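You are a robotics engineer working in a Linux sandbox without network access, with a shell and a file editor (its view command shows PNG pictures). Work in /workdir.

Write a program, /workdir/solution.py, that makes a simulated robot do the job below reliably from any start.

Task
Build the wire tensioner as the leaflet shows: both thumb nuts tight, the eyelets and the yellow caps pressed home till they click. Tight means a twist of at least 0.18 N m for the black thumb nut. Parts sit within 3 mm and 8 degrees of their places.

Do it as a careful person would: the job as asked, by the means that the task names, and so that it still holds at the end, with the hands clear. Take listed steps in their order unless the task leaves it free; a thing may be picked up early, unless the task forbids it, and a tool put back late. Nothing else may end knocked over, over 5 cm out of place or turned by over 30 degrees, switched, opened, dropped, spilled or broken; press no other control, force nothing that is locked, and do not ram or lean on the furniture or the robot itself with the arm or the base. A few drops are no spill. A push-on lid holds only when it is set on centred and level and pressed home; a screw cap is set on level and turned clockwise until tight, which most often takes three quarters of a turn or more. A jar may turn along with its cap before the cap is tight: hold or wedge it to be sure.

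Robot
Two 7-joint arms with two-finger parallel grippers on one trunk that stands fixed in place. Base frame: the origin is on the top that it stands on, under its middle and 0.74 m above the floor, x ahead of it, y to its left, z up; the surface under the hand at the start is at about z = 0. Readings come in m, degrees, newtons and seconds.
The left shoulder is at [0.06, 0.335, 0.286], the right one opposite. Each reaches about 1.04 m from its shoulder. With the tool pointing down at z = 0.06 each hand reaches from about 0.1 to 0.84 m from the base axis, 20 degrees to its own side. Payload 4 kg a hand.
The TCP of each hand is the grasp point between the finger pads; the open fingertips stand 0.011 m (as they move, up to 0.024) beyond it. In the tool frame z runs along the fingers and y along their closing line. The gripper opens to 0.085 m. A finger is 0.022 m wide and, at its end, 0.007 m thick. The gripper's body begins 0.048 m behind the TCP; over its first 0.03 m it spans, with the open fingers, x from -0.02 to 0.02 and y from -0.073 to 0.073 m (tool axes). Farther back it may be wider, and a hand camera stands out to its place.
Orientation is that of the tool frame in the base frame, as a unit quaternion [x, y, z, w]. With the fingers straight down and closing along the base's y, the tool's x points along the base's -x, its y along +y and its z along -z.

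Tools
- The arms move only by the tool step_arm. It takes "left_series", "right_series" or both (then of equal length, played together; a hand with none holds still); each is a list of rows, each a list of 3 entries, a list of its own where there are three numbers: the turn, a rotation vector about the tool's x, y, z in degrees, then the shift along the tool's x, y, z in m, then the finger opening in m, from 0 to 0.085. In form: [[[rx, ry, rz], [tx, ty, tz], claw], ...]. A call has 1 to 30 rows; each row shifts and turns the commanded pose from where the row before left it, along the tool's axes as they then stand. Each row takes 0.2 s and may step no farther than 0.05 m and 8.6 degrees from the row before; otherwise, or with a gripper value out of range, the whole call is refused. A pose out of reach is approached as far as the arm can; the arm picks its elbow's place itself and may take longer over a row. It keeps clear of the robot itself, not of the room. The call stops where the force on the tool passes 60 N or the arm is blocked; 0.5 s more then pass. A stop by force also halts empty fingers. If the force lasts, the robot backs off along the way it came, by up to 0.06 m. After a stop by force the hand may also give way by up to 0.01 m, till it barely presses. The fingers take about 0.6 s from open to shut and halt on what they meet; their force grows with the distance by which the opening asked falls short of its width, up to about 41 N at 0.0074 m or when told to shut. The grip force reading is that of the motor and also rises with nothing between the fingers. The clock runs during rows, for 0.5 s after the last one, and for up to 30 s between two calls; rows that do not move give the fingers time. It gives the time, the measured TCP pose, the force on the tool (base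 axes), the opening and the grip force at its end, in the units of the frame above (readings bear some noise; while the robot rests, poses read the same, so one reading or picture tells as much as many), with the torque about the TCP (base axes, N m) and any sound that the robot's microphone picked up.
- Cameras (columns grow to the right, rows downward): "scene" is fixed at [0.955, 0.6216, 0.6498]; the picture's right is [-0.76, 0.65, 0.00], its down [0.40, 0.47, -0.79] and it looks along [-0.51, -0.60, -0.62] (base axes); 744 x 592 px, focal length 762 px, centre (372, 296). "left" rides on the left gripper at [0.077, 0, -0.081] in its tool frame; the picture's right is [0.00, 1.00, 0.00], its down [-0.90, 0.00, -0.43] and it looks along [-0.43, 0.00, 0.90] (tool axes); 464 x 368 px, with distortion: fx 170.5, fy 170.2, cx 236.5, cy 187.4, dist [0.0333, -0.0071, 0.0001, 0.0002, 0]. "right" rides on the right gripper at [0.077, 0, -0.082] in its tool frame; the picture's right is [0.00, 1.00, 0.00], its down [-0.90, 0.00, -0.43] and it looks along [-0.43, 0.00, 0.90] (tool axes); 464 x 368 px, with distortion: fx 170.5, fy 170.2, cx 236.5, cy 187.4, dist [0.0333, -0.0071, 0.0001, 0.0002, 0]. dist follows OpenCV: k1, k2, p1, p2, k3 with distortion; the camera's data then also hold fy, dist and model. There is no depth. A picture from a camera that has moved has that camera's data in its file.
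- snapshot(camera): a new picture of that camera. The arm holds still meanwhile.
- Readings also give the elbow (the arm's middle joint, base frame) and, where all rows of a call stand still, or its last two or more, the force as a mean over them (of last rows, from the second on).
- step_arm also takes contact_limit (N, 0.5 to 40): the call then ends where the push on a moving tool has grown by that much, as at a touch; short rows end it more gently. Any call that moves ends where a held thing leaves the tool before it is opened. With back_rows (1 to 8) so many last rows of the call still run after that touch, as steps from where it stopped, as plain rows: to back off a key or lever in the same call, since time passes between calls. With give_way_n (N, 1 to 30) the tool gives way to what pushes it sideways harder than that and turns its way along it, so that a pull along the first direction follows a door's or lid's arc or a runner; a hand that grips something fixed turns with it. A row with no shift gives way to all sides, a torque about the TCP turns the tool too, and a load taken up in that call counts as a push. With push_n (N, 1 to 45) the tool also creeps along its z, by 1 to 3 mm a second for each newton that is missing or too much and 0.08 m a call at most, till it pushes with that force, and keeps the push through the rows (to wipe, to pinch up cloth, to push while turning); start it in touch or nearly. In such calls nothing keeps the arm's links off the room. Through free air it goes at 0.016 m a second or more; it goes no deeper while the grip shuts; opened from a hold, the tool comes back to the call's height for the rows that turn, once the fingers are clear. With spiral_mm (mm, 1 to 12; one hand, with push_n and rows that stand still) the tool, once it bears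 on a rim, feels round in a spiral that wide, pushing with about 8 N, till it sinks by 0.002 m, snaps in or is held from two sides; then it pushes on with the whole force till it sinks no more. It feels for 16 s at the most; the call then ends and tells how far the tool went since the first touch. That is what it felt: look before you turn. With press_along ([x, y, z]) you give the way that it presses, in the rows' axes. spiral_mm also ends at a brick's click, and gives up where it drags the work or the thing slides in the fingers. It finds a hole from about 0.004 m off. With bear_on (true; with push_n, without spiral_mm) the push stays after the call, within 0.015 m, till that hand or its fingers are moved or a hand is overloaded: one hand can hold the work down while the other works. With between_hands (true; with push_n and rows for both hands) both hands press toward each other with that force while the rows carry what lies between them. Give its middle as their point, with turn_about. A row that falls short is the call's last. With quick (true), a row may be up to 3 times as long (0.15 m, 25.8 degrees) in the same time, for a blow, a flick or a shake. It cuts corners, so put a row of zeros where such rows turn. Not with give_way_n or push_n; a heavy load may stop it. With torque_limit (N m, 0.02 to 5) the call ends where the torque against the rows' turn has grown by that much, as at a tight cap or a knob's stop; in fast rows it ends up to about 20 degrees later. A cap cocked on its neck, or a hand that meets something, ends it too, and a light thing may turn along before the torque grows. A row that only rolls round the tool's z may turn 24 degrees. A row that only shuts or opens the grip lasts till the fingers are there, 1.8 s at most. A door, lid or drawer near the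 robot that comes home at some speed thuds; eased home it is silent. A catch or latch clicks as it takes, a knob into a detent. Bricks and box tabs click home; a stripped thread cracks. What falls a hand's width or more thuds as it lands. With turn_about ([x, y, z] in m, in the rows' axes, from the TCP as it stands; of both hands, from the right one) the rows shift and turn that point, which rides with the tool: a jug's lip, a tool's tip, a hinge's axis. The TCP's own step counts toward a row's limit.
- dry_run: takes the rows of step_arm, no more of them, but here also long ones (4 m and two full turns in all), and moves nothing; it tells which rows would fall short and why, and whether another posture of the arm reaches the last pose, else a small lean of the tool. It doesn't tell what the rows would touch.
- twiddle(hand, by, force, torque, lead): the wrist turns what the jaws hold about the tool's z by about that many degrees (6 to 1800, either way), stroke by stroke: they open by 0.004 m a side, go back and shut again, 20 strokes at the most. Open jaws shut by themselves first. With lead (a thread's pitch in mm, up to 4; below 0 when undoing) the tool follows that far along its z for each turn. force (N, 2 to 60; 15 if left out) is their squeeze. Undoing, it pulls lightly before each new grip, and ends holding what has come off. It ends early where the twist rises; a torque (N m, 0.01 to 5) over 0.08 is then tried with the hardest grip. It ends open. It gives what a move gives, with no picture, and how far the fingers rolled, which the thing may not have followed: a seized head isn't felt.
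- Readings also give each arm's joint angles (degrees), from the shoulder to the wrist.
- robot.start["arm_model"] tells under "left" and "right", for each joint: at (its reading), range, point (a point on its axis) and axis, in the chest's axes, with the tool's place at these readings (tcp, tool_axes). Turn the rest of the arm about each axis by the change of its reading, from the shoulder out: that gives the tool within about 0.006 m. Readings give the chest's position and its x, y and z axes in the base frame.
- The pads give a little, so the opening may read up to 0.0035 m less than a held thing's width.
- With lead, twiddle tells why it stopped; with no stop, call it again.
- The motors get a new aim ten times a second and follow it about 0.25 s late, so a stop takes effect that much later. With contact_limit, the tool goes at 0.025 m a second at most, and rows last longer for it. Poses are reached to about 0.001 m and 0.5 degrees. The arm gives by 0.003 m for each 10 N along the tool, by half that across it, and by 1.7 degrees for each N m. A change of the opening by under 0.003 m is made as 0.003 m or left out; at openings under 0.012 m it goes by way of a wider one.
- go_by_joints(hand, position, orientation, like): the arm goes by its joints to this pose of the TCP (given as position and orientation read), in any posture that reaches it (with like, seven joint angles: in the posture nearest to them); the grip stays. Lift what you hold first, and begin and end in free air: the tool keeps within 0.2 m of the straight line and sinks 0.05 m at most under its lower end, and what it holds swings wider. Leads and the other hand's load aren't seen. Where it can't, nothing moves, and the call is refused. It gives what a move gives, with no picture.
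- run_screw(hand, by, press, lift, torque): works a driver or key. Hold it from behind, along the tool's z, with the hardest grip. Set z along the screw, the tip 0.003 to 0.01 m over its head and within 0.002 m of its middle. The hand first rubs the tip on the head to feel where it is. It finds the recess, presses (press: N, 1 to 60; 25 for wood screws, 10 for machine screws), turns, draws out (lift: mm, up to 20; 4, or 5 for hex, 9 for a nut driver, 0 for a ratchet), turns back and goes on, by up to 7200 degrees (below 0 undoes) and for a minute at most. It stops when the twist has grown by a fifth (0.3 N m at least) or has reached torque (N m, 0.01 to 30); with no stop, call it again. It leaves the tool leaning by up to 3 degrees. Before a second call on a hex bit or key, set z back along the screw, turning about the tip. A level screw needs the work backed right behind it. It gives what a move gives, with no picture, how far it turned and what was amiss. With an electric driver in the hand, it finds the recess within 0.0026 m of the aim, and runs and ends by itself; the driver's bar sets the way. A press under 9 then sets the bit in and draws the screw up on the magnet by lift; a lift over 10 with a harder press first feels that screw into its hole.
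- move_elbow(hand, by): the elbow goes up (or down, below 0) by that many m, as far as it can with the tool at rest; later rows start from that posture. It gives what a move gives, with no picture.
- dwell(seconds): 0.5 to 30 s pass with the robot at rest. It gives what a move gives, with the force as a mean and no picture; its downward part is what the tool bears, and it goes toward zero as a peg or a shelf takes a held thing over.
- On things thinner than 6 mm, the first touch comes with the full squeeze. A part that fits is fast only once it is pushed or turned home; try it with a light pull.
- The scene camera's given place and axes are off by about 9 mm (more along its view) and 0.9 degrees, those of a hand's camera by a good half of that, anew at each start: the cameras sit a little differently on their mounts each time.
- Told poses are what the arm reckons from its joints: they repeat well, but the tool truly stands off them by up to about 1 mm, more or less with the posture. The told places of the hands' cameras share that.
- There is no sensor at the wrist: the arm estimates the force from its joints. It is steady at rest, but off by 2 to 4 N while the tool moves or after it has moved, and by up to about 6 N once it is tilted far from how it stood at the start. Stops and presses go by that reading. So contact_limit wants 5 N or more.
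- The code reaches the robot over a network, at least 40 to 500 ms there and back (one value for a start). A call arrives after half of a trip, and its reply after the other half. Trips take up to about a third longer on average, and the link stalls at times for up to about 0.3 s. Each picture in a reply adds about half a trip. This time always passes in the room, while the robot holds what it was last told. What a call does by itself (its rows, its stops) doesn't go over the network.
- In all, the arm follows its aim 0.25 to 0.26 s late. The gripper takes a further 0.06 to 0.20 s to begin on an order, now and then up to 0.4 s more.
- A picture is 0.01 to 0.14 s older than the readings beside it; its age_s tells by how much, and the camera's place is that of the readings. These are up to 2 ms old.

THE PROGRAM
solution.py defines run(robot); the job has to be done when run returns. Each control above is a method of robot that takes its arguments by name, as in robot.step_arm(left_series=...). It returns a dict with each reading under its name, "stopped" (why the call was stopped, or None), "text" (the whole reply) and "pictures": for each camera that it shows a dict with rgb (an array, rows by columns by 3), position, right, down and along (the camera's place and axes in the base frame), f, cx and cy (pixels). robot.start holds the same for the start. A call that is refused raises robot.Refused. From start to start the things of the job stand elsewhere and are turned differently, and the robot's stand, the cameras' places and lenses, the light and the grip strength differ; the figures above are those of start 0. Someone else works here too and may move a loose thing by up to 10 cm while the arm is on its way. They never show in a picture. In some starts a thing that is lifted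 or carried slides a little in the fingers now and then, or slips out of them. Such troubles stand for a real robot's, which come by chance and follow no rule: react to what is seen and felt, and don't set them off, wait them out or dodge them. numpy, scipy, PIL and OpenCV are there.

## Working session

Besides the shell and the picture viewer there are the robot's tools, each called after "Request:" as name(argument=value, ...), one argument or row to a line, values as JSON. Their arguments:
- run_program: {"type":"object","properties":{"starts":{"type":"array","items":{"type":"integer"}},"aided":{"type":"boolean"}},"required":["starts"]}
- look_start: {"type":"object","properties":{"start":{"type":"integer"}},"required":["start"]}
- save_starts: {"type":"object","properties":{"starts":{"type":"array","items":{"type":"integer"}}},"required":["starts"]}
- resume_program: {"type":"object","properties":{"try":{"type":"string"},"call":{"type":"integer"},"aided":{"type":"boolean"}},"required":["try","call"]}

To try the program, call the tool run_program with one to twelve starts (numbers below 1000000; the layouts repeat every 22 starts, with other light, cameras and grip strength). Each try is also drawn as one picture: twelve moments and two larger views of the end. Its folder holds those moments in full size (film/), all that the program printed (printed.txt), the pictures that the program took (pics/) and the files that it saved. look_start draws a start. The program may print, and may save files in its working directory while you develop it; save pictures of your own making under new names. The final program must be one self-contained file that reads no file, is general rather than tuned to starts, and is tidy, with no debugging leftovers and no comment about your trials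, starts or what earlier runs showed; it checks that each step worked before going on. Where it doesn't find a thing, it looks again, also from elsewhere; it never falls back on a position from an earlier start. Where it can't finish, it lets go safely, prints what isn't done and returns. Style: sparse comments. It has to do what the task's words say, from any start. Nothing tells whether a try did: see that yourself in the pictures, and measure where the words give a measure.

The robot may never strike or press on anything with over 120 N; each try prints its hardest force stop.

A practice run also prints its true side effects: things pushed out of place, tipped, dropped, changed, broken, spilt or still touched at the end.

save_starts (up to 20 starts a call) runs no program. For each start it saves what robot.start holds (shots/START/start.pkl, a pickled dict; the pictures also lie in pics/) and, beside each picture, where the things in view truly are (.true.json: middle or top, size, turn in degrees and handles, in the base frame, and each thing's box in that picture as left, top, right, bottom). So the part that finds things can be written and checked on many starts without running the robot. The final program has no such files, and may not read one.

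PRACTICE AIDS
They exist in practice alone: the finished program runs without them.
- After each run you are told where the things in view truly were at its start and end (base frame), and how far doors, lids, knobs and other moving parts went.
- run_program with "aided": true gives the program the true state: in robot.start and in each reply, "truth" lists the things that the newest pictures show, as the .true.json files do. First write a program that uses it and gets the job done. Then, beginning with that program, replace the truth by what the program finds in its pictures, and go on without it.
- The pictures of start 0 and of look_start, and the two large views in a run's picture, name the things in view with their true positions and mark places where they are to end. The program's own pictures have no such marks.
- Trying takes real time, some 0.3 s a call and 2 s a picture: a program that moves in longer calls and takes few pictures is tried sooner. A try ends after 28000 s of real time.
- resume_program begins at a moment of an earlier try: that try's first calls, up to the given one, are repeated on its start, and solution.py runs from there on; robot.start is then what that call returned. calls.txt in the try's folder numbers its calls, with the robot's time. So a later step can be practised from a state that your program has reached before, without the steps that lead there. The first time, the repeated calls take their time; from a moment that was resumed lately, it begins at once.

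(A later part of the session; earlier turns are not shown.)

```bash
cd /workdir; cat xl.py; echo ------; cat tr.py; echo -----; cat t_sight.py; echo ----; cat ld.py; echo; cat am.py | head -50; python tr.py | head -60
```

```text
import numpy as np, time, pickle
from scipy.spatial.transform import Rotation as Rot
T0=time.time()
DOWN=np.diag([-1.,1,-1])
def rz(a): return Rot.from_euler('z',a,degrees=True).as_matrix()
def ry(a): return Rot.from_euler('y',a,degrees=True).as_matrix()
def rx(a): return Rot.from_euler('x',a,degrees=True).as_matrix()
def skew(a): return np.array([[0,-a[2],a[1]],[a[2],0,-a[0]],[-a[1],a[0],0]])
class Kin:
    def __init__(s,m,chest):
        s.at=np.radians(m['at']); s.lo,s.hi=np.radians(np.array(m['range']).T)
        s.pt=np.array(m['point'])+chest; s.ax=np.array(m['axis']); s.ax/=np.linalg.norm(s.ax,axis=1)[:,None]
        s.tcp=np.array(m['tcp'])+chest; s.R=Rot.from_matrix(np.array(m['tool_axes']).T).as_matrix()
        s.K=np.array([skew(a) for a in s.ax]); s.K2=s.K@s.K
    def fk(s,q):
        q=np.atleast_2d(q); n=len(q); R=np.tile(np.eye(3),(n,1,1)); t=np.zeros((n,3)); P=np.empty((n,7,3)); A=np.empty((n,7,3))
        for i in range(7):
            d=(q[:,i]-s.at[i])[:,None,None]
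            P[:,i]=R@s.pt[i]+t; A[:,i]=R@s.ax[i]
            R=R@(np.eye(3)+np.sin(d)*s.K[i]+(1-np.cos(d))*s.K2[i]); t=P[:,i]-R@s.pt[i]
        return R@s.tcp+t,R@s.R,P,A
    def ik(s,p,R,q,it=40):
        q=np.atleast_2d(q).copy()
        for _ in range(it):
            c,C,P,A=s.fk(q)
            e=np.concatenate([p-c,.3*Rot.from_matrix(R@C.transpose(0,2,1)).as_rotvec()],1)
            J=np.concatenate([np.cross(A,c[:,None]-P),.3*A],2)
            dq=(J@np.linalg.solve(J.transpose(0,2,1)@J+1e-4*np.eye(6),e[...,None]))[...,0]
            dq/=np.maximum(1,np.abs(dq).max(1,keepdims=True)/.3)
            q=np.clip(q+dq,s.lo+.03,s.hi-.03)
        return q,np.linalg.norm(e,axis=1)
class X:
    def __init__(s,robot):
        s.r=robot; s.last=robot.start; s.claw={'left':.085,'right':.085}; s.shots=[]
        s.cmd={h:s.pose(h) for h in s.claw}
        s.kin={h:Kin(AM[h],np.array([0,0,.2858])) for h in s.claw}; s.claw={h:min(.085,robot.start[h+'_opening']) for h in s.claw}
    def pose(s,h):
        return np.array(s.last[h+'_position']),Rot.from_quat(s.last[h+'_orientation']).as_matrix()
    def q(s,h): return np.radians(s.last[h+'_joint angles'])
    def rows(s,h,p,R,claw,step=.045,ang=8):
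        p0,R0=s.cmd[h]
        rv=Rot.from_matrix(R0.T@R).as_rotvec()
        n=max(1,int(np.ceil(max(np.linalg.norm(p-p0)/step,np.degrees(np.linalg.norm(rv))/ang))))
        out=[];Rc=R0
        for i in range(n):
            out.append([np.degrees(rv/n).tolist(),(Rc.T@(p-p0)/n).tolist(),claw])
            Rc=Rc@Rot.from_rotvec(rv/n).as_matrix()
        return out
    def rep(s,w,h,p,R):
        q,Q=s.pose(h); l=s.last
        extra=[x.replace('the force on the tool changed by as much as was asked; the commanded pose now lies on the row\'s line, as far along as the tool got','TOUCH') for x in l['text'].split('\n') if not x.startswith(('left_','right_','time','chest','left joints','right joints'))]
        if extra or w!='move' or getattr(s,'loud',0): print(w,h[0],q.round(4),'err',((q-p)*1e3).round(1),np.degrees(Rot.from_matrix(Q@R.T).as_rotvec()).round(1),'F',l[h+'_ft_force'],'op',l[h+'_opening'],l[h+'_grasp_force'],'T',l[h+'_wrist_torque'],'t',l['time'],'real',round(time.time()-T0),extra or '')
    def move(s,h,p=None,R=None,claw=None,step=.045,ang=8,**k):
        p=s.cmd[h][0] if p is None else np.array(p,float)
        if R is None: R=s.cmd[h][1]
        if claw is not None: s.claw[h]=claw
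        rows=s.rows(h,p,R,s.claw[h],step,ang)
        s.cmd[h]=(p,R)
        while rows:
            s.last=s.r.step_arm(**{h+'_series':rows[:30]},**k); rows=rows[30:]
            if s.last['stopped']: s.cmd[h]=s.pose(h); break
        s.rep('move',h,p,R)
        return s.last
    def go(s,h,p,R,like=None):
        p=np.array(p,float); k={} if like is None else {'like':np.degrees(like).tolist()}
        try: s.last=s.r.go_by_joints(hand=h,position=p.tolist(),orientation=Rot.from_matrix(R).as_quat().tolist(),**k)
        except s.r.Refused as e: print('REFUSED',e); return
        s.cmd[h]=(p,R); s.rep('go',h,p,R)

    def snap(s,c,tag=''):
        r=s.r.snapshot(camera=c); s.shots.append((tag,c,dict(r['pictures'][c]),{k:v for k,v in s.last.items() if k not in('pictures','truth')})); return r
    def save(s): pickle.dump(s.shots,open('shots.pkl','wb'))
def best(x,h,p,R):
    k=x.kin[h]; q0=x.q(h); rng=np.random.default_rng(0)
    q,e=k.ik(np.array(p),R,np.vstack([q0,q0+rng.normal(0,.6,(80,7))]),60)
    P=k.fk(q)[2]
    c=np.abs(q-q0).sum(1)*.02-P[:,3,2]+1000*(e>1e-4)+.2*(q[:,5]<0)
    return q[c.argmin()]
def go(x,h,p,R): x.go(h,p,R,best(x,h,p,R))
def ext(w): return .024-.057+np.sqrt(.057**2-(w/2-.006)**2)
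def thing(x,name,i=0): return [t for t in x.T if name in t['name']][i]
------
import json,glob,pickle,numpy as np
def truth(s):
    out=[]
    for c in ['scene','left','right']:
        for t in json.load(open(f'shots/{s}/pics/000_{c}.true.json'))['things']:
            if not any(o['name']==t['name'] and np.allclose(o['centre'],t['centre'],atol=2e-3) for o in out): out.append(t)
    return out
if __name__=='__main__':
    for s in range(22):
        T=truth(s); st=pickle.load(open(f'shots/{s}/start.pkl','rb'))
        print(s,len(T),'L',st['left_position'],st['left_orientation'],'R',st['right_position'],st['right_orientation'])
        print('   ','; '.join(f"{t['name'].split()[-1]} {t['centre'][0]:.2f},{t['centre'][1]:.2f}"+(f" y{t['yaw']:.0f}" if t['name'].split()[-1] in('plate','eyelet','arm') else '')+(f" t{t['tilt']}" if t['tilt'] not in (0,90) else '') for t in T))
-----
import pickle,time,sys,json
from vt import *; from tr import truth; from mont import mont
from collections import defaultdict
ims=[]; st8=defaultdict(list); miss=[]; fp=[]; t0=time.time(); wh=defaultdict(list)
for s in range(40):
    st=pickle.load(open(f'shots/{s}/start.pkl','rb')); T=truth(s)
    for c in('left','right'):
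        v=View(st['pictures'][c]); S=sight(v,lambda p:0.); used=set()
        im=v.image[...,::-1].astype(np.uint8).copy()
        for t in T:
            k=t['name'].split()[-1].replace('arm','lever')
            if k in('plate','leaflet'): continue
            cen=np.array(t['centre']); uv=v.project(cen[None])[0]; d=norm(cen-v.eye)
            m=[a for a in S if a.kind==k.replace('pad','disc') and norm(a.pose[:2,3]-cen[:2])<.025]
            if m:
                a=min(m,key=lambda a:norm(a.pose[:2,3]-cen[:2])); used.add(id(a)); st8[k].append((norm(a.pose[:2,3]-cen[:2])*1e3,a.support,abs((yaw_of(a.pose)-t['yaw']+180)%360-180) if k in('eyelet','lever') else 0,d)); wh[k]+=a.whiteness
            elif v.shows(uv,14) and uv[1]<195 and d<.55: miss.append((s,c[0],k,uv.round().tolist(),round(d,2))); cv2.circle(im,tuple(uv.astype(int)),14,(0,0,255),2)
        for a in S:
            uv=v.project(a.pose[None,:3,3])[0].astype(int)
            if id(a) not in used:
                cv2.putText(im,str(a.kind),tuple(uv),0,.5,(255,0,255),2)
                if a.kind: fp.append((s,c[0],a.kind,a.pose[:2,3].round(2).tolist(),round(a.support,2)))
        if any(m[:2]==(s,c[0]) for m in miss+fp): ims.append(im)
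print('time/view',(time.time()-t0)/80)
for k,a in st8.items():
    a=np.array(a); print(k,len(a),'err',np.percentile(a[:,0],[50,95]).round(1),'sup',np.percentile(a[:,1],[5,50]).round(2),'yaw',np.percentile(a[:,2],[50,80,95]).round(0),'white',np.percentile(wh[k],[5,25,50,75,95]).round(2))
print('miss',miss); print('fp',fp)
if ims: mont(ims[:16],'v/a.png',4,1.0)
----
import pickle,cv2,numpy as np
from mont import mont
def shots(run,tag=None): return [s for s in pickle.load(open(f'runs/{run}/shots.pkl','rb')) if tag is None or s[0]==tag]
def bgr(s): return np.ascontiguousarray(s[2]['rgb'][...,::-1])

AM={'left': {'at': [-41.04, 39.06, -84.52, 91.49, 39.05, 85.4, 134.44], 'range': [[-175.0, 175.0], [-126.0, 126.0], [-175.0, 175.0], [2.0, 145.0], [-175.0, 175.0], [-117.0, 117.0], [-175.0, 175.0]], 'point': [[0.06, 0.33, -0.1283], [0.0565, 0.3341, 0.0], [0.1523, 0.4259, 0.1634], [0.2489, 0.5092, 0.3308], [0.3909, 0.357, 0.318], [0.4646, 0.2814, 0.3095], [0.4646, 0.2814, 0.1421]], 'axis': [[0.0, 0.0, -1.0], [-0.6566, 0.7543, 0.0], [0.4753, 0.4137, 0.7765], [0.5204, 0.5795, -0.6272], [0.6969, -0.7127, -0.0803], [0.715, 0.6991, 0.001], [0.0007, 0.0007, -1.0]], 'slides': [False, False, False, False, False, False, False], 'tcp': [0.4647, 0.2815, 0.0], 'tool_axes': [[-1.0, 0.0015, -0.0007], [0.0015, 1.0, 0.0007], [0.0007, 0.0007, -1.0]]}, 'right': {'at': [4.16, 23.28, -36.01, 87.45, 14.14, 73.88, 138.2], 'range': [[-175.0, 175.0], [-126.0, 126.0], [-175.0, 175.0], [2.0, 145.0], [-175.0, 175.0], [-117.0, 117.0], [-175.0, 175.0]], 'point': [[0.06, -0.33, -0.1283], [0.0604, -0.3354, 0.0], [0.1438, -0.3357, 0.1933], [0.2229, -0.3248, 0.388], [0.3682, -0.1863, 0.3314], [0.4438, -0.1182, 0.3019], [0.4439, -0.1185, 0.1345]], 'axis': [[0.0, 0.0, 1.0], [-0.0726, 0.9974, 0.0], [-0.3942, -0.0287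, -0.9186], [-0.5974, 0.7676, 0.2324], [-0.7153, -0.641, 0.2785], [-0.6679, 0.7443, -0.0023], [-0.0009, 0.0023, 1.0]], 'slides': [False, False, False, False, False, False, False], 'tcp': [0.444, -0.1188, -0.0076], 'tool_axes': [[-1.0, -0.0018, -0.0009], [-0.0018, 1.0, -0.0023], [0.0009, -0.0023, -1.0]]}}
0 16 L [0.4308, 0.163, 0.2892] [0.0, 1.0, 0.0, 0.001] R [0.421, -0.1845, 0.2654] [0.0, 1.0, 0.0, 0.0]
    plate 0.47,0.10 y-9; disc 0.68,0.04; pad 0.49,-0.10; pad 0.77,0.13; disc 0.59,-0.07; wheel 0.80,-0.01; arm 0.19,0.24 y140; pulley 0.25,0.00; pulley 0.19,0.12; nut 0.61,0.28; nut 0.53,-0.04; cap 0.14,0.17; cap 0.25,0.11; cap 0.28,-0.15; eyelet 0.07,-0.06 y48; eyelet 0.15,-0.02 y91
1 16 L [0.5376, 0.4158, 0.2733] [0.001, 1.0, -0.001, 0.001] R [0.3765, 0.0018, 0.3011] [0.001, 1.0, 0.001, 0.0]
    plate 0.29,0.10 y-90; disc 0.43,0.18; pad 0.12,0.13; pad 0.49,0.40; disc 0.09,0.20; wheel 0.22,0.34; arm 0.23,-0.27 y177; pulley 0.44,-0.28; pulley 0.47,-0.14; nut 0.33,0.30; nut 0.40,0.32; cap 0.28,-0.12; cap 0.49,0.09; cap 0.11,0.05; eyelet 0.45,0.20 y45 t60; eyelet 0.43,-0.21 y58
2 16 L [0.369, 0.0731, 0.3278] [-0.001, 1.0, 0.0, 0.001] R [0.4121, -0.2049, 0.3354] [0.0, 1.0, 0.001, 0.001]
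    plate 0.55,-0.06 y0; disc 0.36,-0.03; pad 0.33,-0.11; pad 0.48,-0.18; disc 0.47,-0.29; wheel 0.49,0.14; arm 0.73,0.14 y96; pulley 0.63,0.17; pulley 0.83,0.04; nut 0.31,0.03; nut 0.26,0.02; cap 0.60,-0.20; cap 0.53,0.07; cap 0.76,-0.21; eyelet 0.69,-0.19 y-171; eyelet 0.79,-0.07 y-25
3 16 L [0.44, 0.3201, 0.3185] [-0.001, 1.0, -0.001, 0.001] R [0.5186, -0.1627, 0.2431] [0.001, 1.0, 0.0, 0.0]
    plate 0.29,0.00 y-90; disc 0.32,0.24; pad 0.40,0.21; pad 0.49,-0.02; disc 0.26,0.26; wheel 0.46,0.14; arm 0.18,-0.30 y99; pulley 0.42,-0.01; pulley 0.34,-0.32; nut 0.14,-0.00; nut 0.16,0.10; cap 0.37,-0.25; cap 0.40,-0.13; cap 0.27,-0.30; eyelet 0.42,0.06 y99; eyelet 0.52,-0.24 y160
4 16 L [0.5208, 0.1545, 0.2399] [0.001, 1.0, 0.0, 0.0] R [0.4981, -0.2176, 0.2983] [0.001, 1.0, 0.0, 0.001]
    plate 0.29,0.00 y-90; disc 0.42,0.36; pad 0.16,0.31; pad 0.26,0.32; disc 0.19,0.21; wheel 0.51,0.15; arm 0.11,0.03 y-121; pulley 0.12,-0.16; pulley 0.47,0.01; nut 0.17,0.14; nut 0.37,-0.22; cap 0.28,-0.31; cap 0.40,-0.27; eyelet 0.18,0.08 y102; eyelet 0.44,-0.19 y174; leaflet 0.68,-0.12
5 16 L [0.5225, 0.149, 0.2413] [0.001, 1.0, 0.0, 0.0] R [0.4728, -0.2685, 0.2651] [0.001, 1.0, 0.0, 0.0]
    plate 0.29,-0.10 y-90; disc 0.42,0.05; pad 0.28,0.30; pad 0.11,0.08; disc 0.52,-0.13; wheel 0.34,0.15; arm 0.19,-0.34 y-107; pulley 0.43,-0.04; pulley 0.41,-0.30; nut 0.17,-0.04; nut 0.44,0.18; cap 0.49,-0.36; cap 0.14,-0.15; cap 0.52,-0.23; eyelet 0.51,0.01 y15; eyelet 0.16,-0.11 y-1
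6 16 L [0.4275, 0.3359, 0.3335] [-0.001, 1.0, 0.0, 0.001] R [0.3732, -0.0443, 0.2923] [0.0, 1.0, 0.0, 0.0]
    plate 0.30,-0.02 y-102; disc 0.35,0.29; pad 0.15,0.13; pad 0.29,0.35; disc 0.48,0.23; wheel 0.40,0.37; arm 0.21,-0.29 y-156; pulley 0.15,-0.04; pulley 0.46,-0.15; nut 0.53,0.22; nut 0.28,0.25; cap 0.50,0.02; cap 0.53,-0.02; cap 0.35,-0.31; eyelet 0.46,-0.23 y-56; eyelet 0.51,-0.09 y20
7 16 L [0.4003, 0.2261, 0.3099] [0.0, 1.0, 0.0, 0.0] R [0.4237, -0.179, 0.2695] [0.0, 1.0, 0.0, 0.0]
    plate 0.45,0.22 y-45; disc 0.56,-0.03; pad 0.72,0.12; pad 0.72,-0.02; disc 0.80,0.20; wheel 0.27,-0.15; arm 0.16,0.03 y-65; pulley 0.43,-0.00; pulley 0.17,-0.08; nut 0.65,0.04; nut 0.56,-0.12; cap 0.09,0.01; cap 0.22,-0.01; cap 0.40,-0.13; eyelet 0.49,-0.12 y-4; eyelet 0.51,-0.06 y17
8 16 L [0.4652, 0.2806, 0.2384] [0.002, 1.0, 0.001, 0.001] R [0.4522, -0.0825, 0.2894] [0.0, 1.0, 0.001, 0.001]
    plate 0.24,0.15 y-90; disc 0.04,0.23; pad 0.17,0.38; pad 0.30,0.42; disc 0.37,0.18; wheel 0.38,0.45; arm 0.29,-0.10 y123; pulley 0.28,-0.24; pulley 0.06,-0.09; nut 0.49,0.17; nut 0.42,-0.06; cap 0.46,0.11; cap 0.43,0.18; cap 0.34,0.14; eyelet 0.08,0.12 y-114; eyelet 0.16,-0.07 y-120
9 16 L [0.4029, 0.3661, 0.3432] [-0.001, 1.0, -0.001, 0.002] R [0.455, -0.068, 0.2694] [0.0, 1.0, 0.0, 0.0]
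    plate 0.24,0.10 y-90; disc 0.18,0.30; pad 0.47,0.16; pad 0.21,0.46; disc 0.24,0.34; wheel 0.34,0.34; arm 0.11,0.10 y-105; pulley 0.38,-0.21; pulley 0.39,0.09; nut 0.48,0.33; nut 0.48,0.04; cap 0.41,0.20; cap 0.25,-0.16; eyelet 0.10,0.01 y110; eyelet 0.18,-0.11 y-103; leaflet 0.64,0.13
10 16 L [0.4954, 0.2226, 0.2445] [0.0, 1.0, 0.0, 0.0] R [0.4363, -0.143, 0.2505] [-0.004, 1.0, -0.001, 0.001]
    plate 0.55,-0.06 y0; disc 0.45,-0.27; pad 0.54,-0.22; pad 0.45,0.09; disc 0.34,0.15; wheel 0.32,0.01; arm 0.74,-0.23 y-9; pulley 0.57,0.16; pulley 0.91,-0.01; nut 0.64,0.17; nut 0.22,0.02; cap 0.83,0.12; cap 0.64,-0.20; cap 0.74,0.11; eyelet 0.55,0.08 y-111; eyelet 0.75,-0.11 y83
11 16 L [0.4648, 0.2816, 0.2858] [0.001, 1.0, 0.0, 0.0] R [0.4439, -0.1187, 0.278] [-0.001, 1.0, -0.001, 0.001]
    plate 0.45,0.06 y180; disc 0.51,-0.15; pad 0.68,0.06; pad 0.66,-0.08; disc 0.70,0.21; wheel 0.55,-0.08; arm 0.16,0.17 y-150; pulley 0.25,0.09; pulley 0.19,0.00; nut 0.75,0.01; nut 0.82,0.10; cap 0.25,-0.06; cap 0.33,0.24; cap 0.39,0.16; eyelet 0.43,0.22 y111; eyelet 0.63,-0.16 y51
12 16 L [0.4759, 0.2626, 0.2443] [0.001, 1.0, 0.002, 0.002] R [0.4481, -0.103, 0.2575] [0.001, 1.0, 0.0, 0.0]
    plate 0.23,0.06 y174; disc 0.01,0.19; pad 0.38,0.26; disc 0.31,0.22; wheel 0.29,0.34; arm 0.02,-0.20 y-3; pulley 0.17,-0.14; pulley 0.41,-0.18; nut 0.17,0.33; nut 0.26,-0.11; cap 0.09,-0.12; cap 0.27,-0.33; cap 0.20,-0.07; eyelet 0.39,-0.36 y180; eyelet 0.45,-0.04 y171; leaflet 0.59,0.10
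13 16 L [0.4417, 0.1285, 0.266] [0.001, 1.0, 0.0, 0.0] R [0.5258, -0.3471, 0.2628] [-0.001, 1.0, 0.0, 0.001]
    plate 0.29,-0.05 y-90; disc 0.45,-0.01; pad 0.30,0.23; pad 0.49,0.20; disc 0.30,0.30; wheel 0.38,0.29; arm 0.19,-0.42 y89; pulley 0.34,-0.32; pulley 0.04,-0.15; nut 0.09,0.13; nut 0.42,0.11; cap 0.52,-0.23; cap 0.15,-0.26; eyelet 0.50,-0.30 y-151; eyelet 0.15,0.06 y-32; leaflet 0.67,-0.04
14 16 L [0.4435, 0.1219, 0.2861] [0.0, 1.0, 0.0, 0.0] R [0.4306, -0.1617, 0.2908] [-0.001, 1.0, -0.001, 0.001]
    plate 0.45,-0.06 y0; disc 0.15,0.11; pad 0.38,0.06; pad 0.42,0.14; disc 0.19,-0.16; wheel 0.21,0.02; arm 0.72,-0.27 y44; pulley 0.52,0.17; pulley 0.72,0.04; nut 0.26,0.12; nut 0.43,-0.21; cap 0.61,0.13; cap 0.44,0.05; cap 0.89,0.05; eyelet 0.71,0.17 y87; eyelet 0.36,0.11 y-32
15 15 L [0.3878, 0.5725, 0.3482] [0.0, 1.0, 0.0, 0.0] R [0.3734, 0.0467, 0.243] [0.0, 1.0, 0.0, 0.0]
    plate 0.16,0.12 y86; disc 0.19,0.37; disc 0.29,0.44; wheel 0.36,0.11; arm 0.05,-0.16 y-138; pulley 0.35,-0.10; pulley 0.23,-0.12; nut -0.04,0.32; nut 0.31,0.20; cap 0.37,0.01; cap 0.33,-0.18; cap 0.27,0.10; eyelet 0.16,-0.09 y-40; eyelet 0.31,0.26 y-128; leaflet 0.52,0.11
16 16 L [0.4225, 0.1818, 0.3221] [0.0, 1.0, 0.0, 0.0] R [0.4364, -0.1459, 0.298] [-0.001, 1.0, 0.0, 0.0]
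    plate 0.45,0.17 y-11; disc 0.76,0.16; pad 0.84,0.18; pad 0.54,-0.03; disc 0.44,-0.02; wheel 0.72,0.01; arm 0.07,0.11 y-122; pulley 0.29,-0.03; pulley 0.15,0.12; nut 0.52,-0.09; nut 0.74,-0.08; cap 0.40,-0.15; cap 0.27,0.04; cap 0.20,-0.05; eyelet 0.60,-0.11 y47; eyelet 0.61,0.01 y71
17 16 L [0.4096, 0.2092, 0.3253] [0.0, 1.0, 0.0, 0.001] R [0.5041, -0.2029, 0.2823] [0.0, 1.0, 0.0, 0.0]
    plate 0.54,-0.17 y-143; disc 0.55,0.02; pad 0.40,0.07; pad 0.29,-0.24; disc 0.34,0.11; wheel 0.28,-0.11; arm 0.76,-0.23 y60; pulley 0.52,0.15; pulley 0.84,-0.17; nut 0.45,0.17; nut 0.34,0.06; cap 0.76,0.20; cap 0.46,0.06; cap 0.75,-0.12; eyelet 0.62,0.03 y-14; eyelet 0.93,0.08 y-90
18 16 L [0.5313, 0.4055, 0.3058] [0.001, 1.0, 0.0, 0.0] R [0.4374, -0.1417, 0.2565] [0.0, 1.0, 0.0, 0.0]
    plate 0.29,0.05 y-90; disc 0.52,0.10; pad 0.37,0.39; pad 0.16,0.34; disc 0.18,0.23; wheel 0.46,0.29; arm 0.18,-0.30 y103; pulley 0.10,-0.06; pulley 0.15,0.05; nut 0.22,0.41; nut 0.07,0.10; cap 0.18,0.09; cap 0.20,-0.20; cap 0.45,-0.17; eyelet 0.46,0.02 y0 t101; eyelet 0.34,-0.14 y40
19 16 L [0.5432, -0.0022, 0.3137] [0.0, 1.0, 0.0, 0.0] R [0.5196, -0.5239, 0.2476] [0.0, 1.0, -0.001, 0.0]
    plate 0.55,-0.06 y0; disc 0.23,-0.05; pad 0.42,0.07; pad 0.37,0.16; disc 0.42,-0.19; wheel 0.52,0.08; arm 0.75,-0.09 y99; pulley 0.57,-0.23; pulley 0.72,0.16; nut 0.56,0.18; nut 0.45,-0.28; cap 0.50,-0.21; cap 0.84,0.05; cap 0.81,-0.23; eyelet 0.81,-0.08 y91; eyelet 0.26,0.03 y-159
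20 16 L [0.4023, 0.2227, 0.3391] [0.0, 1.0, 0.0, -0.001] R [0.4857, -0.2454, 0.3214] [0.001, 1.0, 0.0, 0.001]
    plate 0.45,-0.06 y0; disc 0.23,-0.14; pad 0.44,-0.23; pad 0.41,0.10; disc 0.33,0.17; wheel 0.21,0.02; arm 0.67,-0.07 y-80; pulley 0.80,-0.22; pulley 0.83,-0.04; nut 0.33,0.06; nut 0.40,0.17; cap 0.60,0.15; cap 0.68,0.15; cap 0.48,0.15; eyelet 0.64,-0.21 y153; eyelet 0.73,-0.01 y173
21 16 L [0.4726, 0.2684, 0.2643] [0.0, 1.0, 0.0, 0.0] R [0.4374, -0.1411, 0.3424] [0.0, 1.0, 0.0, 0.0]
    plate 0.29,0.05 y-90; disc 0.20,0.38; pad 0.41,0.31; pad 0.44,0.39; disc 0.42,0.20; wheel 0.51,-0.01; arm 0.18,-0.15 y-21; pulley 0.16,0.15; pulley 0.11,-0.02; nut 0.11,0.18; nut 0.52,-0.14; cap 0.37,-0.30; cap 0.12,0.04; cap 0.49,-0.35; eyelet 0.36,-0.18 y75; eyelet 0.18,-0.27 y-19
```

View /workdir/start0/pics/000_scene.png

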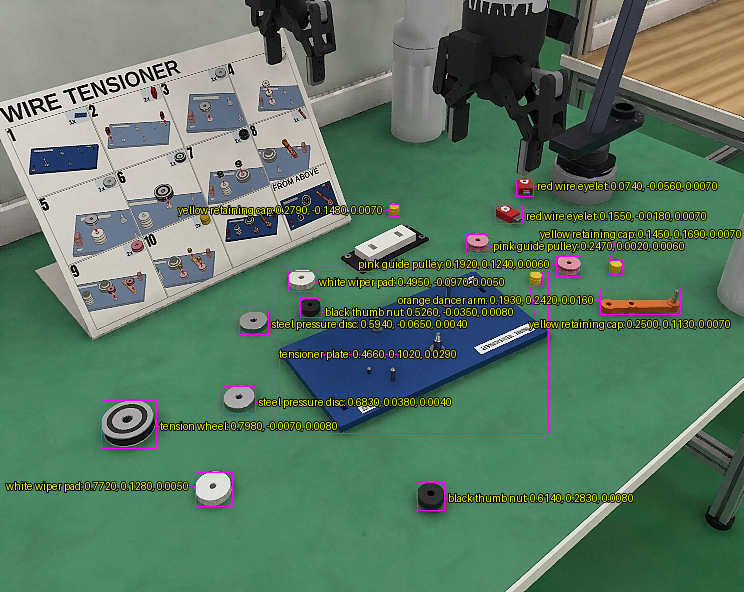

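```bash
cd /workdir; cat e6.py; echo -------; cat e7.py; echo ------; cat e8.py; echo -----; cat put.py; echo ----; cat t_tone.py; cat mont.py
```

```text
def put(x,h,name,px,py,top,z,off,R=DOWN):
    x.move(h,pl(px,py,top+25)+off,R); x.move(h,pl(px,py,top+3)+off)
    x.move(h,pl(px,py,z-2)+off,step=.003,contact_limit=6); print(name,'bottom at',round((x.pose(h)[0][2]-off[2])*1e3,1))
    if x.pose(h)[0][2]>(top-1)*1e-3+off[2]:
        still(x,h,5,push_n=8,spiral_mm=3); print(name,'bottom at',round((x.pose(h)[0][2]-off[2])*1e3,1))
def pick(x,h,name,i,w,R=DOWN,cl=0):
    t=thing(x,name,i); c=np.array(t['centre'])+OFF; c[2]=0
    p=c+Z*(.0015+.011*abs(R[2,0]))-R[:,2]*ext(w)
    x.move(h,p+Z*.08,R,claw=w+.012); x.move(h,p); x.move(h,claw=cl); off=x.pose(h)[0]-c; x.move(h,p+Z*.08); return off
def roll(x,h,deg,claw,step=24,dz=0,pre=[],**k):
    n=int(np.ceil(abs(deg)/step)); rows=[[[0,0,0],[0,0,0],c] for c in pre]+[[[0,0,deg/n],[0,0,dz/n],claw]]*n
    R0=x.pose(h)[1]; j=x.last[h+'_joint angles'][6]
    x.last=x.r.step_arm(**{h+'_series':rows},**k); x.cmd[h]=x.pose(h); x.claw[h]=claw
    x.rep(f"roll {deg} j7 {j}->{x.last[h+'_joint angles'][6]}",h,*x.cmd[h])
def tr(x,*name): print([(t['centre'],t['yaw'],t['tilt']) for t in x.r.snapshot(camera='scene')['truth'] if any(n in t['name'] for n in name) and abs(t['centre'][0]-.46)<.03 and abs(t['centre'][1]-.04)<.03])
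def run(robot):
    x=X(robot); h='left'; x.T=robot.start['truth']; print('begin',time.time())
    x.move('right',[.35,-.25,.3],DOWN)
    off=pick(x,h,'pad',0,.036,cl=.033); x.loud=1
    for c in(.033,.030,.027): x.move(h,claw=c)
    x.loud=0; x.move(h,x.cmd[h][0]-Z*.08); x.move(h,claw=.05); x.move(h,x.cmd[h][0]+Z*.08)
    off=pick(x,h,'wheel',0,.056); off[1]=0
    put(x,h,'wheel',-12,30,30,14,off); x.move(h,claw=.07); x.move(h,x.pose(h)[0]+Z*.08)
    R=DOWN@ry(-14)
    off=pick(x,h,'nut',0,.026,R); p=np.array([.66,.13,0]); x.move(h,p+off+Z*.08,R); x.move(h,p+off); x.move(h,claw=.04); x.move(h,p+off+Z*.08)
    x.T=robot.snapshot(camera='scene')['truth']
    off=pick(x,h,'nut',0,.026); off[1]=0
    put(x,h,'nut',-12,30,38.5,30,off); tr(x,'nut','plate')
    j=x.last[h+'_joint angles'][6]; roll(x,h,165-j,.025,torque_limit=.15)
    for i in range(8):
        roll(x,h,-320,.034,pre=[.034]*2)
        roll(x,h,320,.025,dz=.00089,pre=[.025]*3,torque_limit=.15); s=x.last['stopped']; tr(x,'nut','plate')
        if s: break
    roll(x,h,-90,.034,pre=[.034]*2)
    x.move(h,claw=0); x.loud=1
    for i in range(8):
        roll(x,h,5,0,step=2.5)
        if i%2: tr(x,'nut','plate')
    x.move(h,claw=.04)
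    x.last=x.r.twiddle(hand=h,by=90,lead=1,torque=.3); x.rep('twiddle',h,*x.cmd[h]); tr(x,'nut','plate')
    print('end',time.time())
-------
class D(dict):
    def __missing__(s,k): return .4
TQ=D({1.066:.12,0.993:.22})
def put(x,h,name,px,py,top,z,off,R=DOWN):
    x.move(h,pl(px,py,top+25)+off,R); x.move(h,pl(px,py,top+3)+off)
    x.move(h,pl(px,py,z-2)+off,step=.003,contact_limit=6); print(name,'bottom at',round((x.pose(h)[0][2]-off[2])*1e3,1))
    if x.pose(h)[0][2]>(top-1)*1e-3+off[2]:
        still(x,h,5,push_n=8,spiral_mm=3); print(name,'bottom at',round((x.pose(h)[0][2]-off[2])*1e3,1))
def pick(x,h,name,i,w,R=DOWN,cl=0):
    t=thing(x,name,i); c=np.array(t['centre'])+OFF; c[2]=0
    p=c+Z*(.0015+.011*abs(R[2,0]))-R[:,2]*ext(w)
    x.move(h,p+Z*.08,R,claw=w+.012); x.move(h,p); x.move(h,claw=cl); off=x.pose(h)[0]-c; x.move(h,p+Z*.08); return off
def roll(x,h,deg,claw,step=24,dz=0,pre=[],**k):
    n=int(np.ceil(abs(deg)/step)); rows=[[[0,0,0],[0,0,0],c] for c in pre]+[[[0,0,deg/n],[0,0,dz/n],claw]]*n
    R0=x.pose(h)[1]; j=x.last[h+'_joint angles'][6]
    x.last=x.r.step_arm(**{h+'_series':rows},**k); x.cmd[h]=x.pose(h); x.claw[h]=claw
    x.rep(f"roll {deg} j7 {j}->{x.last[h+'_joint angles'][6]}",h,*x.cmd[h])
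def tr(x,*name): print([(t['centre'],t['yaw'],t['tilt']) for t in x.r.snapshot(camera='scene')['truth'] if any(n in t['name'] for n in name) and abs(t['centre'][0]-.46)<.03 and abs(t['centre'][1]-.04)<.03])

def run(robot):
    import sys; sys.stdout=open('log.txt','w',buffering=1)
    x=X(robot); h='left'; x.T=robot.start['truth']
    f=robot.start['pictures']['scene']['position']; tq=TQ[round(float(f[0]),3)]; print('torque',tq)
    x.go('right',[.35,-.25,.3],DOWN,np.radians([0,10,0,100,0,70,170]))
    x.go('left',[.4,.25,.3],DOWN,np.radians([0,20,-10,100,0,70,120]))
    off=pick(x,h,'wheel',0,.056); off[1]=0
    put(x,h,'wheel',-12,30,30,14,off); x.move(h,claw=.07); x.move(h,x.pose(h)[0]+Z*.08)
    R=DOWN@ry(-14)
    off=pick(x,h,'nut',0,.026,R); p=np.array([.66,.13,0]); x.move(h,p+off+Z*.08,R); x.move(h,p+off); x.move(h,claw=.04); x.move(h,p+off+Z*.08)
    x.T=robot.snapshot(camera='scene')['truth']
    off=pick(x,h,'nut',0,.026); off[1]=0
    put(x,h,'nut',-12,30,38.5,30,off); tr(x,'nut','plate'); print(x.last[h+'_joint angles'])
    def tw(by,t):
        x.last=x.r.twiddle(hand=h,by=by,lead=1,torque=t); x.rep(f'twiddle {by} {t}',h,*x.cmd[h]); print(x.last[h+'_joint angles']); tr(x,'nut','plate'); return x.last['stopped']
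    for i in range(6):
        if tw(800,tq): break
    for t in(tq,.3,.45,.6,.9,1.5):
        if t>=tq: tw(90,t)
------
def aim(d): return rz(d+180)@DOWN
def tr(x,*name): print([(t['name'].split()[-1],t['centre'],t['yaw'],t['tilt']) for t in x.r.snapshot(camera='scene')['truth'] if any(n in t['name'] for n in name) and abs(t['centre'][0]-.40)<.08 and abs(t['centre'][1]-.04)<.07])
def elbow(x,h,by):
    a=x.last; x.last=x.r.move_elbow(hand=h,by=by); l=x.last
    print('elbow',by,a[h+'_joint angles'],'->',l[h+'_joint angles'],a[h+'_elbow'],l[h+'_elbow'],'dt',round(l['time']-a['time'],1),np.subtract(l[h+'_position'],a[h+'_position']).round(4),l['stopped'],[t for t in l['text'].split('\n') if not t.startswith(('left_','right_','time','chest'))])
def pick2(x,h,name,i,w,d):
    t=thing(x,name,i); c=np.array(t['centre'])+OFF; c[2]=0; R=aim(d)
    p=c+Z*(.002+ext(w))
    x.move(h,p+Z*.08,R,claw=w+.014); x.snap(h,name+'_pre'); x.move(h,p); x.move(h,claw=0); off=x.pose(h)[0]-c; x.move(h,p+Z*.08); x.snap(h,name+'_held'); return off*Z
def press(x,h,f):
    p=x.cmd[h][0]; x.move(h,p-Z*.018,step=.001,contact_limit=f); x.move(h,p-Z*.001)
def run(robot):
    import sys; sys.stdout=open('log.txt','w',buffering=1)
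    x=X(robot); x.T=robot.start['truth']
    elbow(x,'left',.2); elbow(x,'left',.2); elbow(x,'right',.2)
    x.move('left',[.38,.42,.3],aim(120)); x.move('left',R=aim(30)); elbow(x,'left',.1)
    h='right'; x.move(h,[.36,-.02,.2],aim(120)); x.move(h,[.3,.05,.15],aim(40)); elbow(x,h,.1)
    t=thing(x,'arm'); print(t); y=t['yaw']; c=np.array(t['centre'])+OFF; c[2]=0
    R=aim(y+180); p=c+rz(y)@[-.019,0,0]+Z*(.002+ext(.016))
    x.move(h,p+Z*.07,R,claw=.034); x.snap(h,'arm_pre'); x.move(h,p); x.move(h,claw=0); x.move(h,p+Z*.08); x.snap(h,'arm_held')
    A=rz(124.93); off=A@[.0225,0,0]+Z*(.002+ext(.016))
    x.move(h,pl(62,45,80)+off,aim(304.93)); elbow(x,h,.1)
    x.move(h,pl(62,45,50)+off); x.snap(h,'arm_over'); tr(x,'arm','plate')
    x.move(h,pl(62,45,32)+off); x.move(h,pl(62,45,10)+off,step=.003,contact_limit=6); tr(x,'arm','plate')
    print('bottom',x.pose(h)[0][2]-off[2])
    if x.pose(h)[0][2]-off[2]>.016: still(x,h,5,push_n=8,spiral_mm=3); tr(x,'arm','plate'); print('bottom',x.pose(h)[0][2]-off[2])
    if x.pose(h)[0][2]-off[2]>.016: still(x,h,5,push_n=8,spiral_mm=3); tr(x,'arm','plate'); print('bottom',x.pose(h)[0][2]-off[2])
    x.move(h,claw=.034); x.move(h,x.pose(h)[0]+Z*.06); x.snap(h,'arm_on'); tr(x,'arm','plate')
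    t=[t for t in robot.snapshot(camera='scene')['truth'] if 'arm' in t['name']][0]
    pin=PR.T@(np.array(t['centre'])+OFF+rz(t['yaw'])@[.0435,0,0]-PL)*1e3; print(pin)
    off=pick2(x,h,'pulley',0,.032,40); x.move(h,pl(pin[0],pin[1],65)+off); x.snap(h,'pulley_over')
    put(x,h,'pulley',pin[0],pin[1],45,20,off,aim(40)); tr(x,'arm','pulley'); x.move(h,claw=.046); x.move(h,x.pose(h)[0]+Z*.06); x.snap(h,'pulley_on'); tr(x,'arm','pulley')
    for i,(a,b,top,z) in enumerate([(62,45,29,20),(pin[0],pin[1],45,32)]):
        off=pick2(x,h,'cap',i,.016,40); x.move(h,pl(a,b,top+25)+off); x.snap(h,'cap_over')
        put(x,h,'cap',a,b,top,z,off,aim(40)); tr(x,'cap','arm'); press(x,h,35); print('bottom',x.pose(h)[0][2]-off[2]); x.move(h,claw=.03); x.move(h,x.pose(h)[0]+Z*.06); x.snap(h,'cap_on'); tr(x,'cap','arm','pulley')
    x.save()
-----
def put(x,h,name,px,py,top,z,off,R=DOWN):
    x.move(h,pl(px,py,top+25)+off,R); x.move(h,pl(px,py,top+3)+off)
    x.move(h,pl(px,py,z-2)+off,step=.003,contact_limit=6); print(name,'bottom at',round((x.pose(h)[0][2]-off[2])*1e3,1))
    if x.pose(h)[0][2]>(top-1)*1e-3+off[2]:
        still(x,h,5,push_n=8,spiral_mm=3); print(name,'bottom at',round((x.pose(h)[0][2]-off[2])*1e3,1))
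----
import pickle,time,sys,json
from vt import *; from tr import truth
from collections import defaultdict
tones={'chroma':(1,-.7,-.3),'R':(1,0,0),'R-.3G':(1,-.3,0),'dark':(0,-1,0),'dark2':(.4,-1,0),'r-.5':(1,-.4,-.2)}
res=defaultdict(list); col=defaultdict(list)
for s in range(40):
    st=pickle.load(open(f'shots/{s}/start.pkl','rb')); T=truth(s)
    for c in('left','right'):
        v=View(st['pictures'][c]); S=sight(v,lambda p:0.)
        for t in T:
            k=t['name'].split()[-1]
            if k not in('nut','pad','disc','cap','wheel','pulley'): continue
            cen=np.array(t['centre']); m=[a for a in S if norm(a.pose[:2,3]-cen[:2])<.02 and a.seen_from<.5]
            if not m: continue
            a=m[0]; K=KINDS[k]
            p=carry(a.pose,rim(cylinder(0,0,K.width*.32,0,K.height*1e3),(0,0,0))[:,:3]); col[k].append(np.median(v.read(v.image,p)[0],0))
            for n,tone in tones.items():
              for side in(0,1):
                o=K.outline.copy(); o[:,7:]=tone; o[:,6]=side*K.height
                P,sup=fit([v],o,a.pose,(4,3,2,1.5),(0,1))
                pts,found,ac,w=v.edges(o,P,1.5); e=((found-v.project(carry(P,pts)))*ac).sum(1)[w>0]
                res[k,n,side].append((sup,np.median(e) if len(e) else 0,np.std(e) if len(e) else 0))
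for k in('nut','pad','disc','cap','wheel','pulley'):
    print(k,' | '.join(f"{n}{side} {np.percentile(np.array(res[k,n,side])[:,0],10):.2f} {np.median(np.array(res[k,n,side])[:,0]):.2f} b{np.median(np.array(res[k,n,side])[:,1]):.2f} s{np.median(np.array(res[k,n,side])[:,2]):.2f}" for n in tones for side in(0,1) if np.median(np.array(res[k,n,side])[:,0])>.7))
for k in('pulley','pad','disc'):
    c=np.array(col[k]); d=(c[:,0]-c[:,1]); i=np.argsort(d); print(k,c[i[:6] if k=='pulley' else i[-5:]].astype(int).tolist())
import sys,cv2,numpy as np
def mont(ims,out,cols=3,scale=1.0):
    ims=[cv2.imread(i) if isinstance(i,str) else i for i in ims]
    h=max(i.shape[0] for i in ims); w=max(i.shape[1] for i in ims)
    rows=(len(ims)+cols-1)//cols
    W=np.zeros((rows*h,cols*w,3),np.uint8)
    for k,i in enumerate(ims): W[(k//cols)*h:(k//cols)*h+i.shape[0],(k%cols)*w:(k%cols)*w+i.shape[1]]=i
    if scale!=1: W=cv2.resize(W,None,fx=scale,fy=scale,interpolation=cv2.INTER_CUBIC if scale>1 else cv2.INTER_AREA)
    cv2.imwrite(out,W)
if __name__=='__main__':
    mont(sys.argv[4:],sys.argv[1],int(sys.argv[2]),float(sys.argv[3]))
```

```bash
cd /workdir; ls runs; cat runs/012*/printed.txt | cut -c1-260 | head -70; cat shots/0/pics/000_scene.true.json | head -c 1500
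```

```text
003_start11
004_start11
005_start11
006_start11
007_start11
008_start11
009_start11
009_start33
009_start55
009_start77
010_start11
010_start33
010_start55
011_start11
012_start11
{"time_s": 0.0, "things": [{"name": "tensioner plate", "centre": [0.466, 0.102, 0.029], "size": [0.3, 0.15, 0.058], "yaw": -9.0, "tilt": 0, "foot_top_z": [0.0, 0.059], "box": [279, 271, 548, 433]}, {"name": "steel pressure disc", "centre": [0.683, 0.038, 0.004], "size": [0.036, 0.036, 0.008], "yaw": 153.0, "tilt": 0, "foot_top_z": [0.0, 0.008], "box": [223, 386, 255, 413]}, {"name": "white wiper pad", "centre": [0.495, -0.097, 0.005], "size": [0.036, 0.036, 0.01], "yaw": -147.0, "tilt": 0, "foot_top_z": [0.0, 0.01], "box": [288, 269, 315, 291]}, {"name": "white wiper pad", "centre": [0.772, 0.128, 0.005], "size": [0.036, 0.036, 0.01], "yaw": 168.0, "tilt": 0, "foot_top_z": [0.0, 0.01], "box": [195, 472, 232, 506]}, {"name": "steel pressure disc", "centre": [0.594, -0.065, 0.004], "size": [0.036, 0.036, 0.008], "yaw": 114.0, "tilt": 0, "foot_top_z": [0.0, 0.008], "box": [239, 311, 268, 334]}, {"name": "tension wheel", "centre": [0.798, -0.007, 0.008], "size": [0.056, 0.056, 0.016], "yaw": -75.0, "tilt": 0, "foot_top_z": [0.0, 0.016], "box": [101, 400, 156, 448]}, {"name": "orange dancer arm", "centre": [0.193, 0.242, 0.016], "size": [0.103, 0.02, 0.032], "yaw": 140.0, "tilt": 0, "foot_top_z": [0.0, 0.032], "box": [600, 289, 680, 314]}, {"name": "pink guide pulley", "centre": [0.247, 0.002, 0.006], "size": [0.032, 0.032, 0.012], "yaw": -42.0, "tilt": 0, "foot_top_z": [0.0, 0.012], "box": [466, 234, 489, 253]}, {"name": "pink guide pulley", "centre": [0.192, 0.124, 0.006], "size
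```

```bash
cd /workdir; cut -c1-330 runs/012*/log.txt | head -50; cat runs/012*/printed.txt; ls runs/012*; cut -c1-300 runs/008*/log.txt 2>/dev/null | head -30
```

```text
elbow 0.2 [-41.0, 39.1, -84.5, 91.5, 39.1, 85.4, 134.4] -> [0.1, 15.3, -8.6, 92.9, 2.4, 72.0, 171.0] [0.2491, 0.5089, 0.6172] [0.17, 0.3351, 0.6919] dt 3.3 [-0.0003 -0.0003 -0.0002] None ['left hand out of reach, approached as far as the arm can: row 1']
elbow 0.2 [0.1, 15.3, -8.6, 92.9, 2.4, 72.0, 171.0] -> [0.1, 15.3, -8.6, 92.8, 2.4, 72.0, 170.9] [0.17, 0.3351, 0.6919] [0.17, 0.3351, 0.6919] dt 0.9 [0.     0.0002 0.0001] None ['left hand out of reach, approached as far as the arm can: row 1']
elbow 0.2 [4.2, 23.3, -36.0, 87.5, 14.1, 73.9, 138.2] -> [10.4, 21.5, -26.3, 87.7, 9.9, 73.1, 142.1] [0.2232, -0.3248, 0.6738] [0.21, -0.3081, 0.678] dt 1.2 [-0.0001  0.      0.    ] None ['right hand out of reach, approached as far as the arm can: row 1']
move l [0.3828 0.4141 0.2991] err [ 2.8 -5.9 -0.9] [ 0.2 -0.3  2.6] F [0.4, 0.7, 0.2] op 0.0851 0.1 T [-0.19, -0.03, -0.12] t 8.5 real 8 ['left hand out of reach, approached as far as the arm can: row 8 (row 8: joint 6, 7 at its end (1 is at the shoulder); short by 0.007 m and 3.0 degrees)']
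move l [0.3821 0.4129 0.2992] err [ 2.1 -7.1 -0.8] [ 0.1 -0.4 92.1] F [-0.4, 1.2, 0.4] op 0.0851 0.0 T [-0.19, -0.1, -0.06] t 9.3 real 8 ['left hand out of reach, approached as far as the arm can: row 1 (row 1: joint 6, 7 at its end (1 is at the shoulder); short by 0.001 m and 7.0 degrees)']
elbow 0.1 [-56.7, 66.2, -127.5, 102.3, 55.1, 117.5, 175.6] -> [-56.7, 66.2, -127.5, 102.3, 55.1, 117.5, 175.6] [0.257, 0.6591, 0.4599] [0.257, 0.6591, 0.4599] dt 0.9 [ 0.      0.     -0.0001] None ['left hand out of reach, approached as far as the arm can: row 1']
elbow 0.1 [60.4, 28.7, 4.0, 99.5, -2.3, 52.0, -15.6] -> [60.3, 28.7, 3.9, 99.5, -2.3, 52.0, -15.4] [0.165, -0.1569, 0.655] [0.165, -0.1569, 0.655] dt 0.9 [-0.0001  0.      0.0002] None ['right hand out of reach, approached as far as the arm can: row 1']
{'name': 'orange dancer arm', 'centre': [0.16, 0.168, 0.016], 'size': [0.103, 0.02, 0.032], 'yaw': -150.0, 'tilt': 0, 'foot_top_z': [0.0, 0.032]}
elbow 0.1 [67.4, 37.4, 29.5, 98.0, -23.0, 50.6, -83.2] -> [62.2, 36.4, 21.0, 97.5, -16.2, 49.2, -89.1] [0.165, -0.094, 0.6181] [0.1819, -0.1109, 0.6232] dt 1.2 [ 0.0006 -0.0002 -0.0006] None ['right hand out of reach, approached as far as the arm can: row 1']
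[('plate', [0.45, 0.055, 0.029], 180.0, 0), ('arm', [0.364, 0.042, 0.065], 125.0, 0)]
move r [0.3742 0.0281 0.0548] err [-0.2  0.7 18.3] [-0.1  0.1  0.1] F [1.2, 0.7, -1.1] op 0.0161 38.6 T [-0.01, 0.18, -0.15] t 28.6 real 33 ['stopped in row 4 (right hand): TOUCH']
[('plate', [0.45, 0.055, 0.029], -180.0, 0), ('arm', [0.364, 0.044, 0.043], 125.0, 4)]
bottom 0.028835098525495546
still r [0.3746 0.0278 0.0389] err [  0.4  -0.3 -15.9] [ 0.5  0.9 -0.1] F [1.1, -1.7, 1.2] op 0.0161 38.7 T [0.28, 0.2, -0.05] t 41.6 real 60 ['the right tool went since the first touch: [0.0006, -0.0007, -0.0004]', 'stopped in row 5 (right hand): it sank and bears again, or is held from two sides; the commanded pose is now the 
[('plate', [0.45, 0.054, 0.029], -180.0, 0), ('arm', [0.365, 0.043, 0.028], 125.0, 0)]
bottom 0.012935098525495542
[('plate', [0.45, 0.054, 0.029], -180.0, 0), ('arm', [0.365, 0.043, 0.028], 125.0, 0)]
[109.97936621 -23.49876635  27.5       ]
move r [0.339  0.0782 0.0471] err [-0.3  0.7  4.4] [-0.3 -0.1 -0.2] F [0.1, -1.9, 0.6] op 0.0319 38.4 T [0.31, 0.13, 0.17] t 57.7 real 81 ['stopped in row 10 (right hand): TOUCH']
pulley bottom at 22.9
[('arm', [0.364, 0.043, 0.028], 125.0, 0), ('pulley', [0.339, 0.078, 0.029], -50.0, 0)]
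[('arm', [0.364, 0.043, 0.028], 125.0, 0), ('pulley', [0.339, 0.078, 0.029], -50.0, 0)]
move r [0.3882 0.0096 0.0539] err [ 1.   0.6 10. ] [0.3 0.2 0.2] F [0.3, 0.2, 0.1] op 0.0156 38.4 T [-0.15, 0.09, 0.11] t 69.7 real 99 ['stopped in row 4 (right hand): TOUCH']
cap bottom at 28.5
still r [0.3886 0.0075 0.0493] err [ 0.4 -2.1 -4.6] [ 0.8 -0.2  0.4] F [1.1, -2.9, 1.1] op 0.0156 38.6 T [0.09, 0.2, -0.09] t 79.8 real 123 ['the right tool went since the first touch: [0.0003, -0.0019, -0.0047]', 'stopped in row 5 (right hand): it sank and bears again, or is held from two sides; the commanded pose is now the me
cap bottom at 23.9
[('arm', [0.364, 0.042, 0.028], 126.0, 0), ('cap', [0.389, 0.008, 0.031], -165.0, 1)]
move r [0.389  0.0078 0.0464] err [ 0.4  0.3 15.1] [-0.1 -0.4 -0. ] F [-4.3, -9.7, 30.0] op 0.0156 38.8 T [-0.09, 0.32, -0.08] t 84.1 real 133 ['heard: snap']
move r [0.3889 0.0078 0.0493] err [0.3 0.3 1. ] [ 0.  -0.1 -0. ] F [1.3, -3.6, 1.7] op 0.0156 39.0 T [0.17, 0.06, -0.18] t 84.9 real 136 ['heard: pop']
bottom 0.023899999999999998
[('arm', [0.365, 0.042, 0.028], 126.0, 0), ('pulley', [0.34, 0.077, 0.029], -50.0, 0), ('cap', [0.389, 0.008, 0.03], -161.0, 0)]
move r [0.3393 0.0788 0.0674] err [-0.   1.3 12.2] [ 0.2  0.2 -0. ] F [0.5, -1.6, 0.6] op 0.0 28.0 T [0.3, 0.26, 0.16] t 98.7 real 152 ['stopped in row 5 (right hand): TOUCH']
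cap bottom at 42.7
[('arm', [0.365, 0.042, 0.028], 126.0, 0), ('cap', [0.389, 0.008, 0.03], -161.0, 0)]
move r [0.3399 0.0793 0.0675] err [ 0.6  0.5 18.1] [ 0.  -0.5 -0.1] F [1.4, -1.1, 1.3] op 0.0 28.5 T [0.29, 0.23, 0.13] t 103.3 real 165 ['stopped in row 18 (right hand): TOUCH']
bottom 0.042899999999999994
[('arm', [0.365, 0.041, 0.028], 126.0, 0), ('pulley', [0.34, 0.076, 0.029], -50.0, 0), ('cap', [0.389, 0.008, 0.03], -161.0, 0)]
calls.txt
film
film.png
log.txt
pics
printed.txt
shots.pkl
solution.py
```

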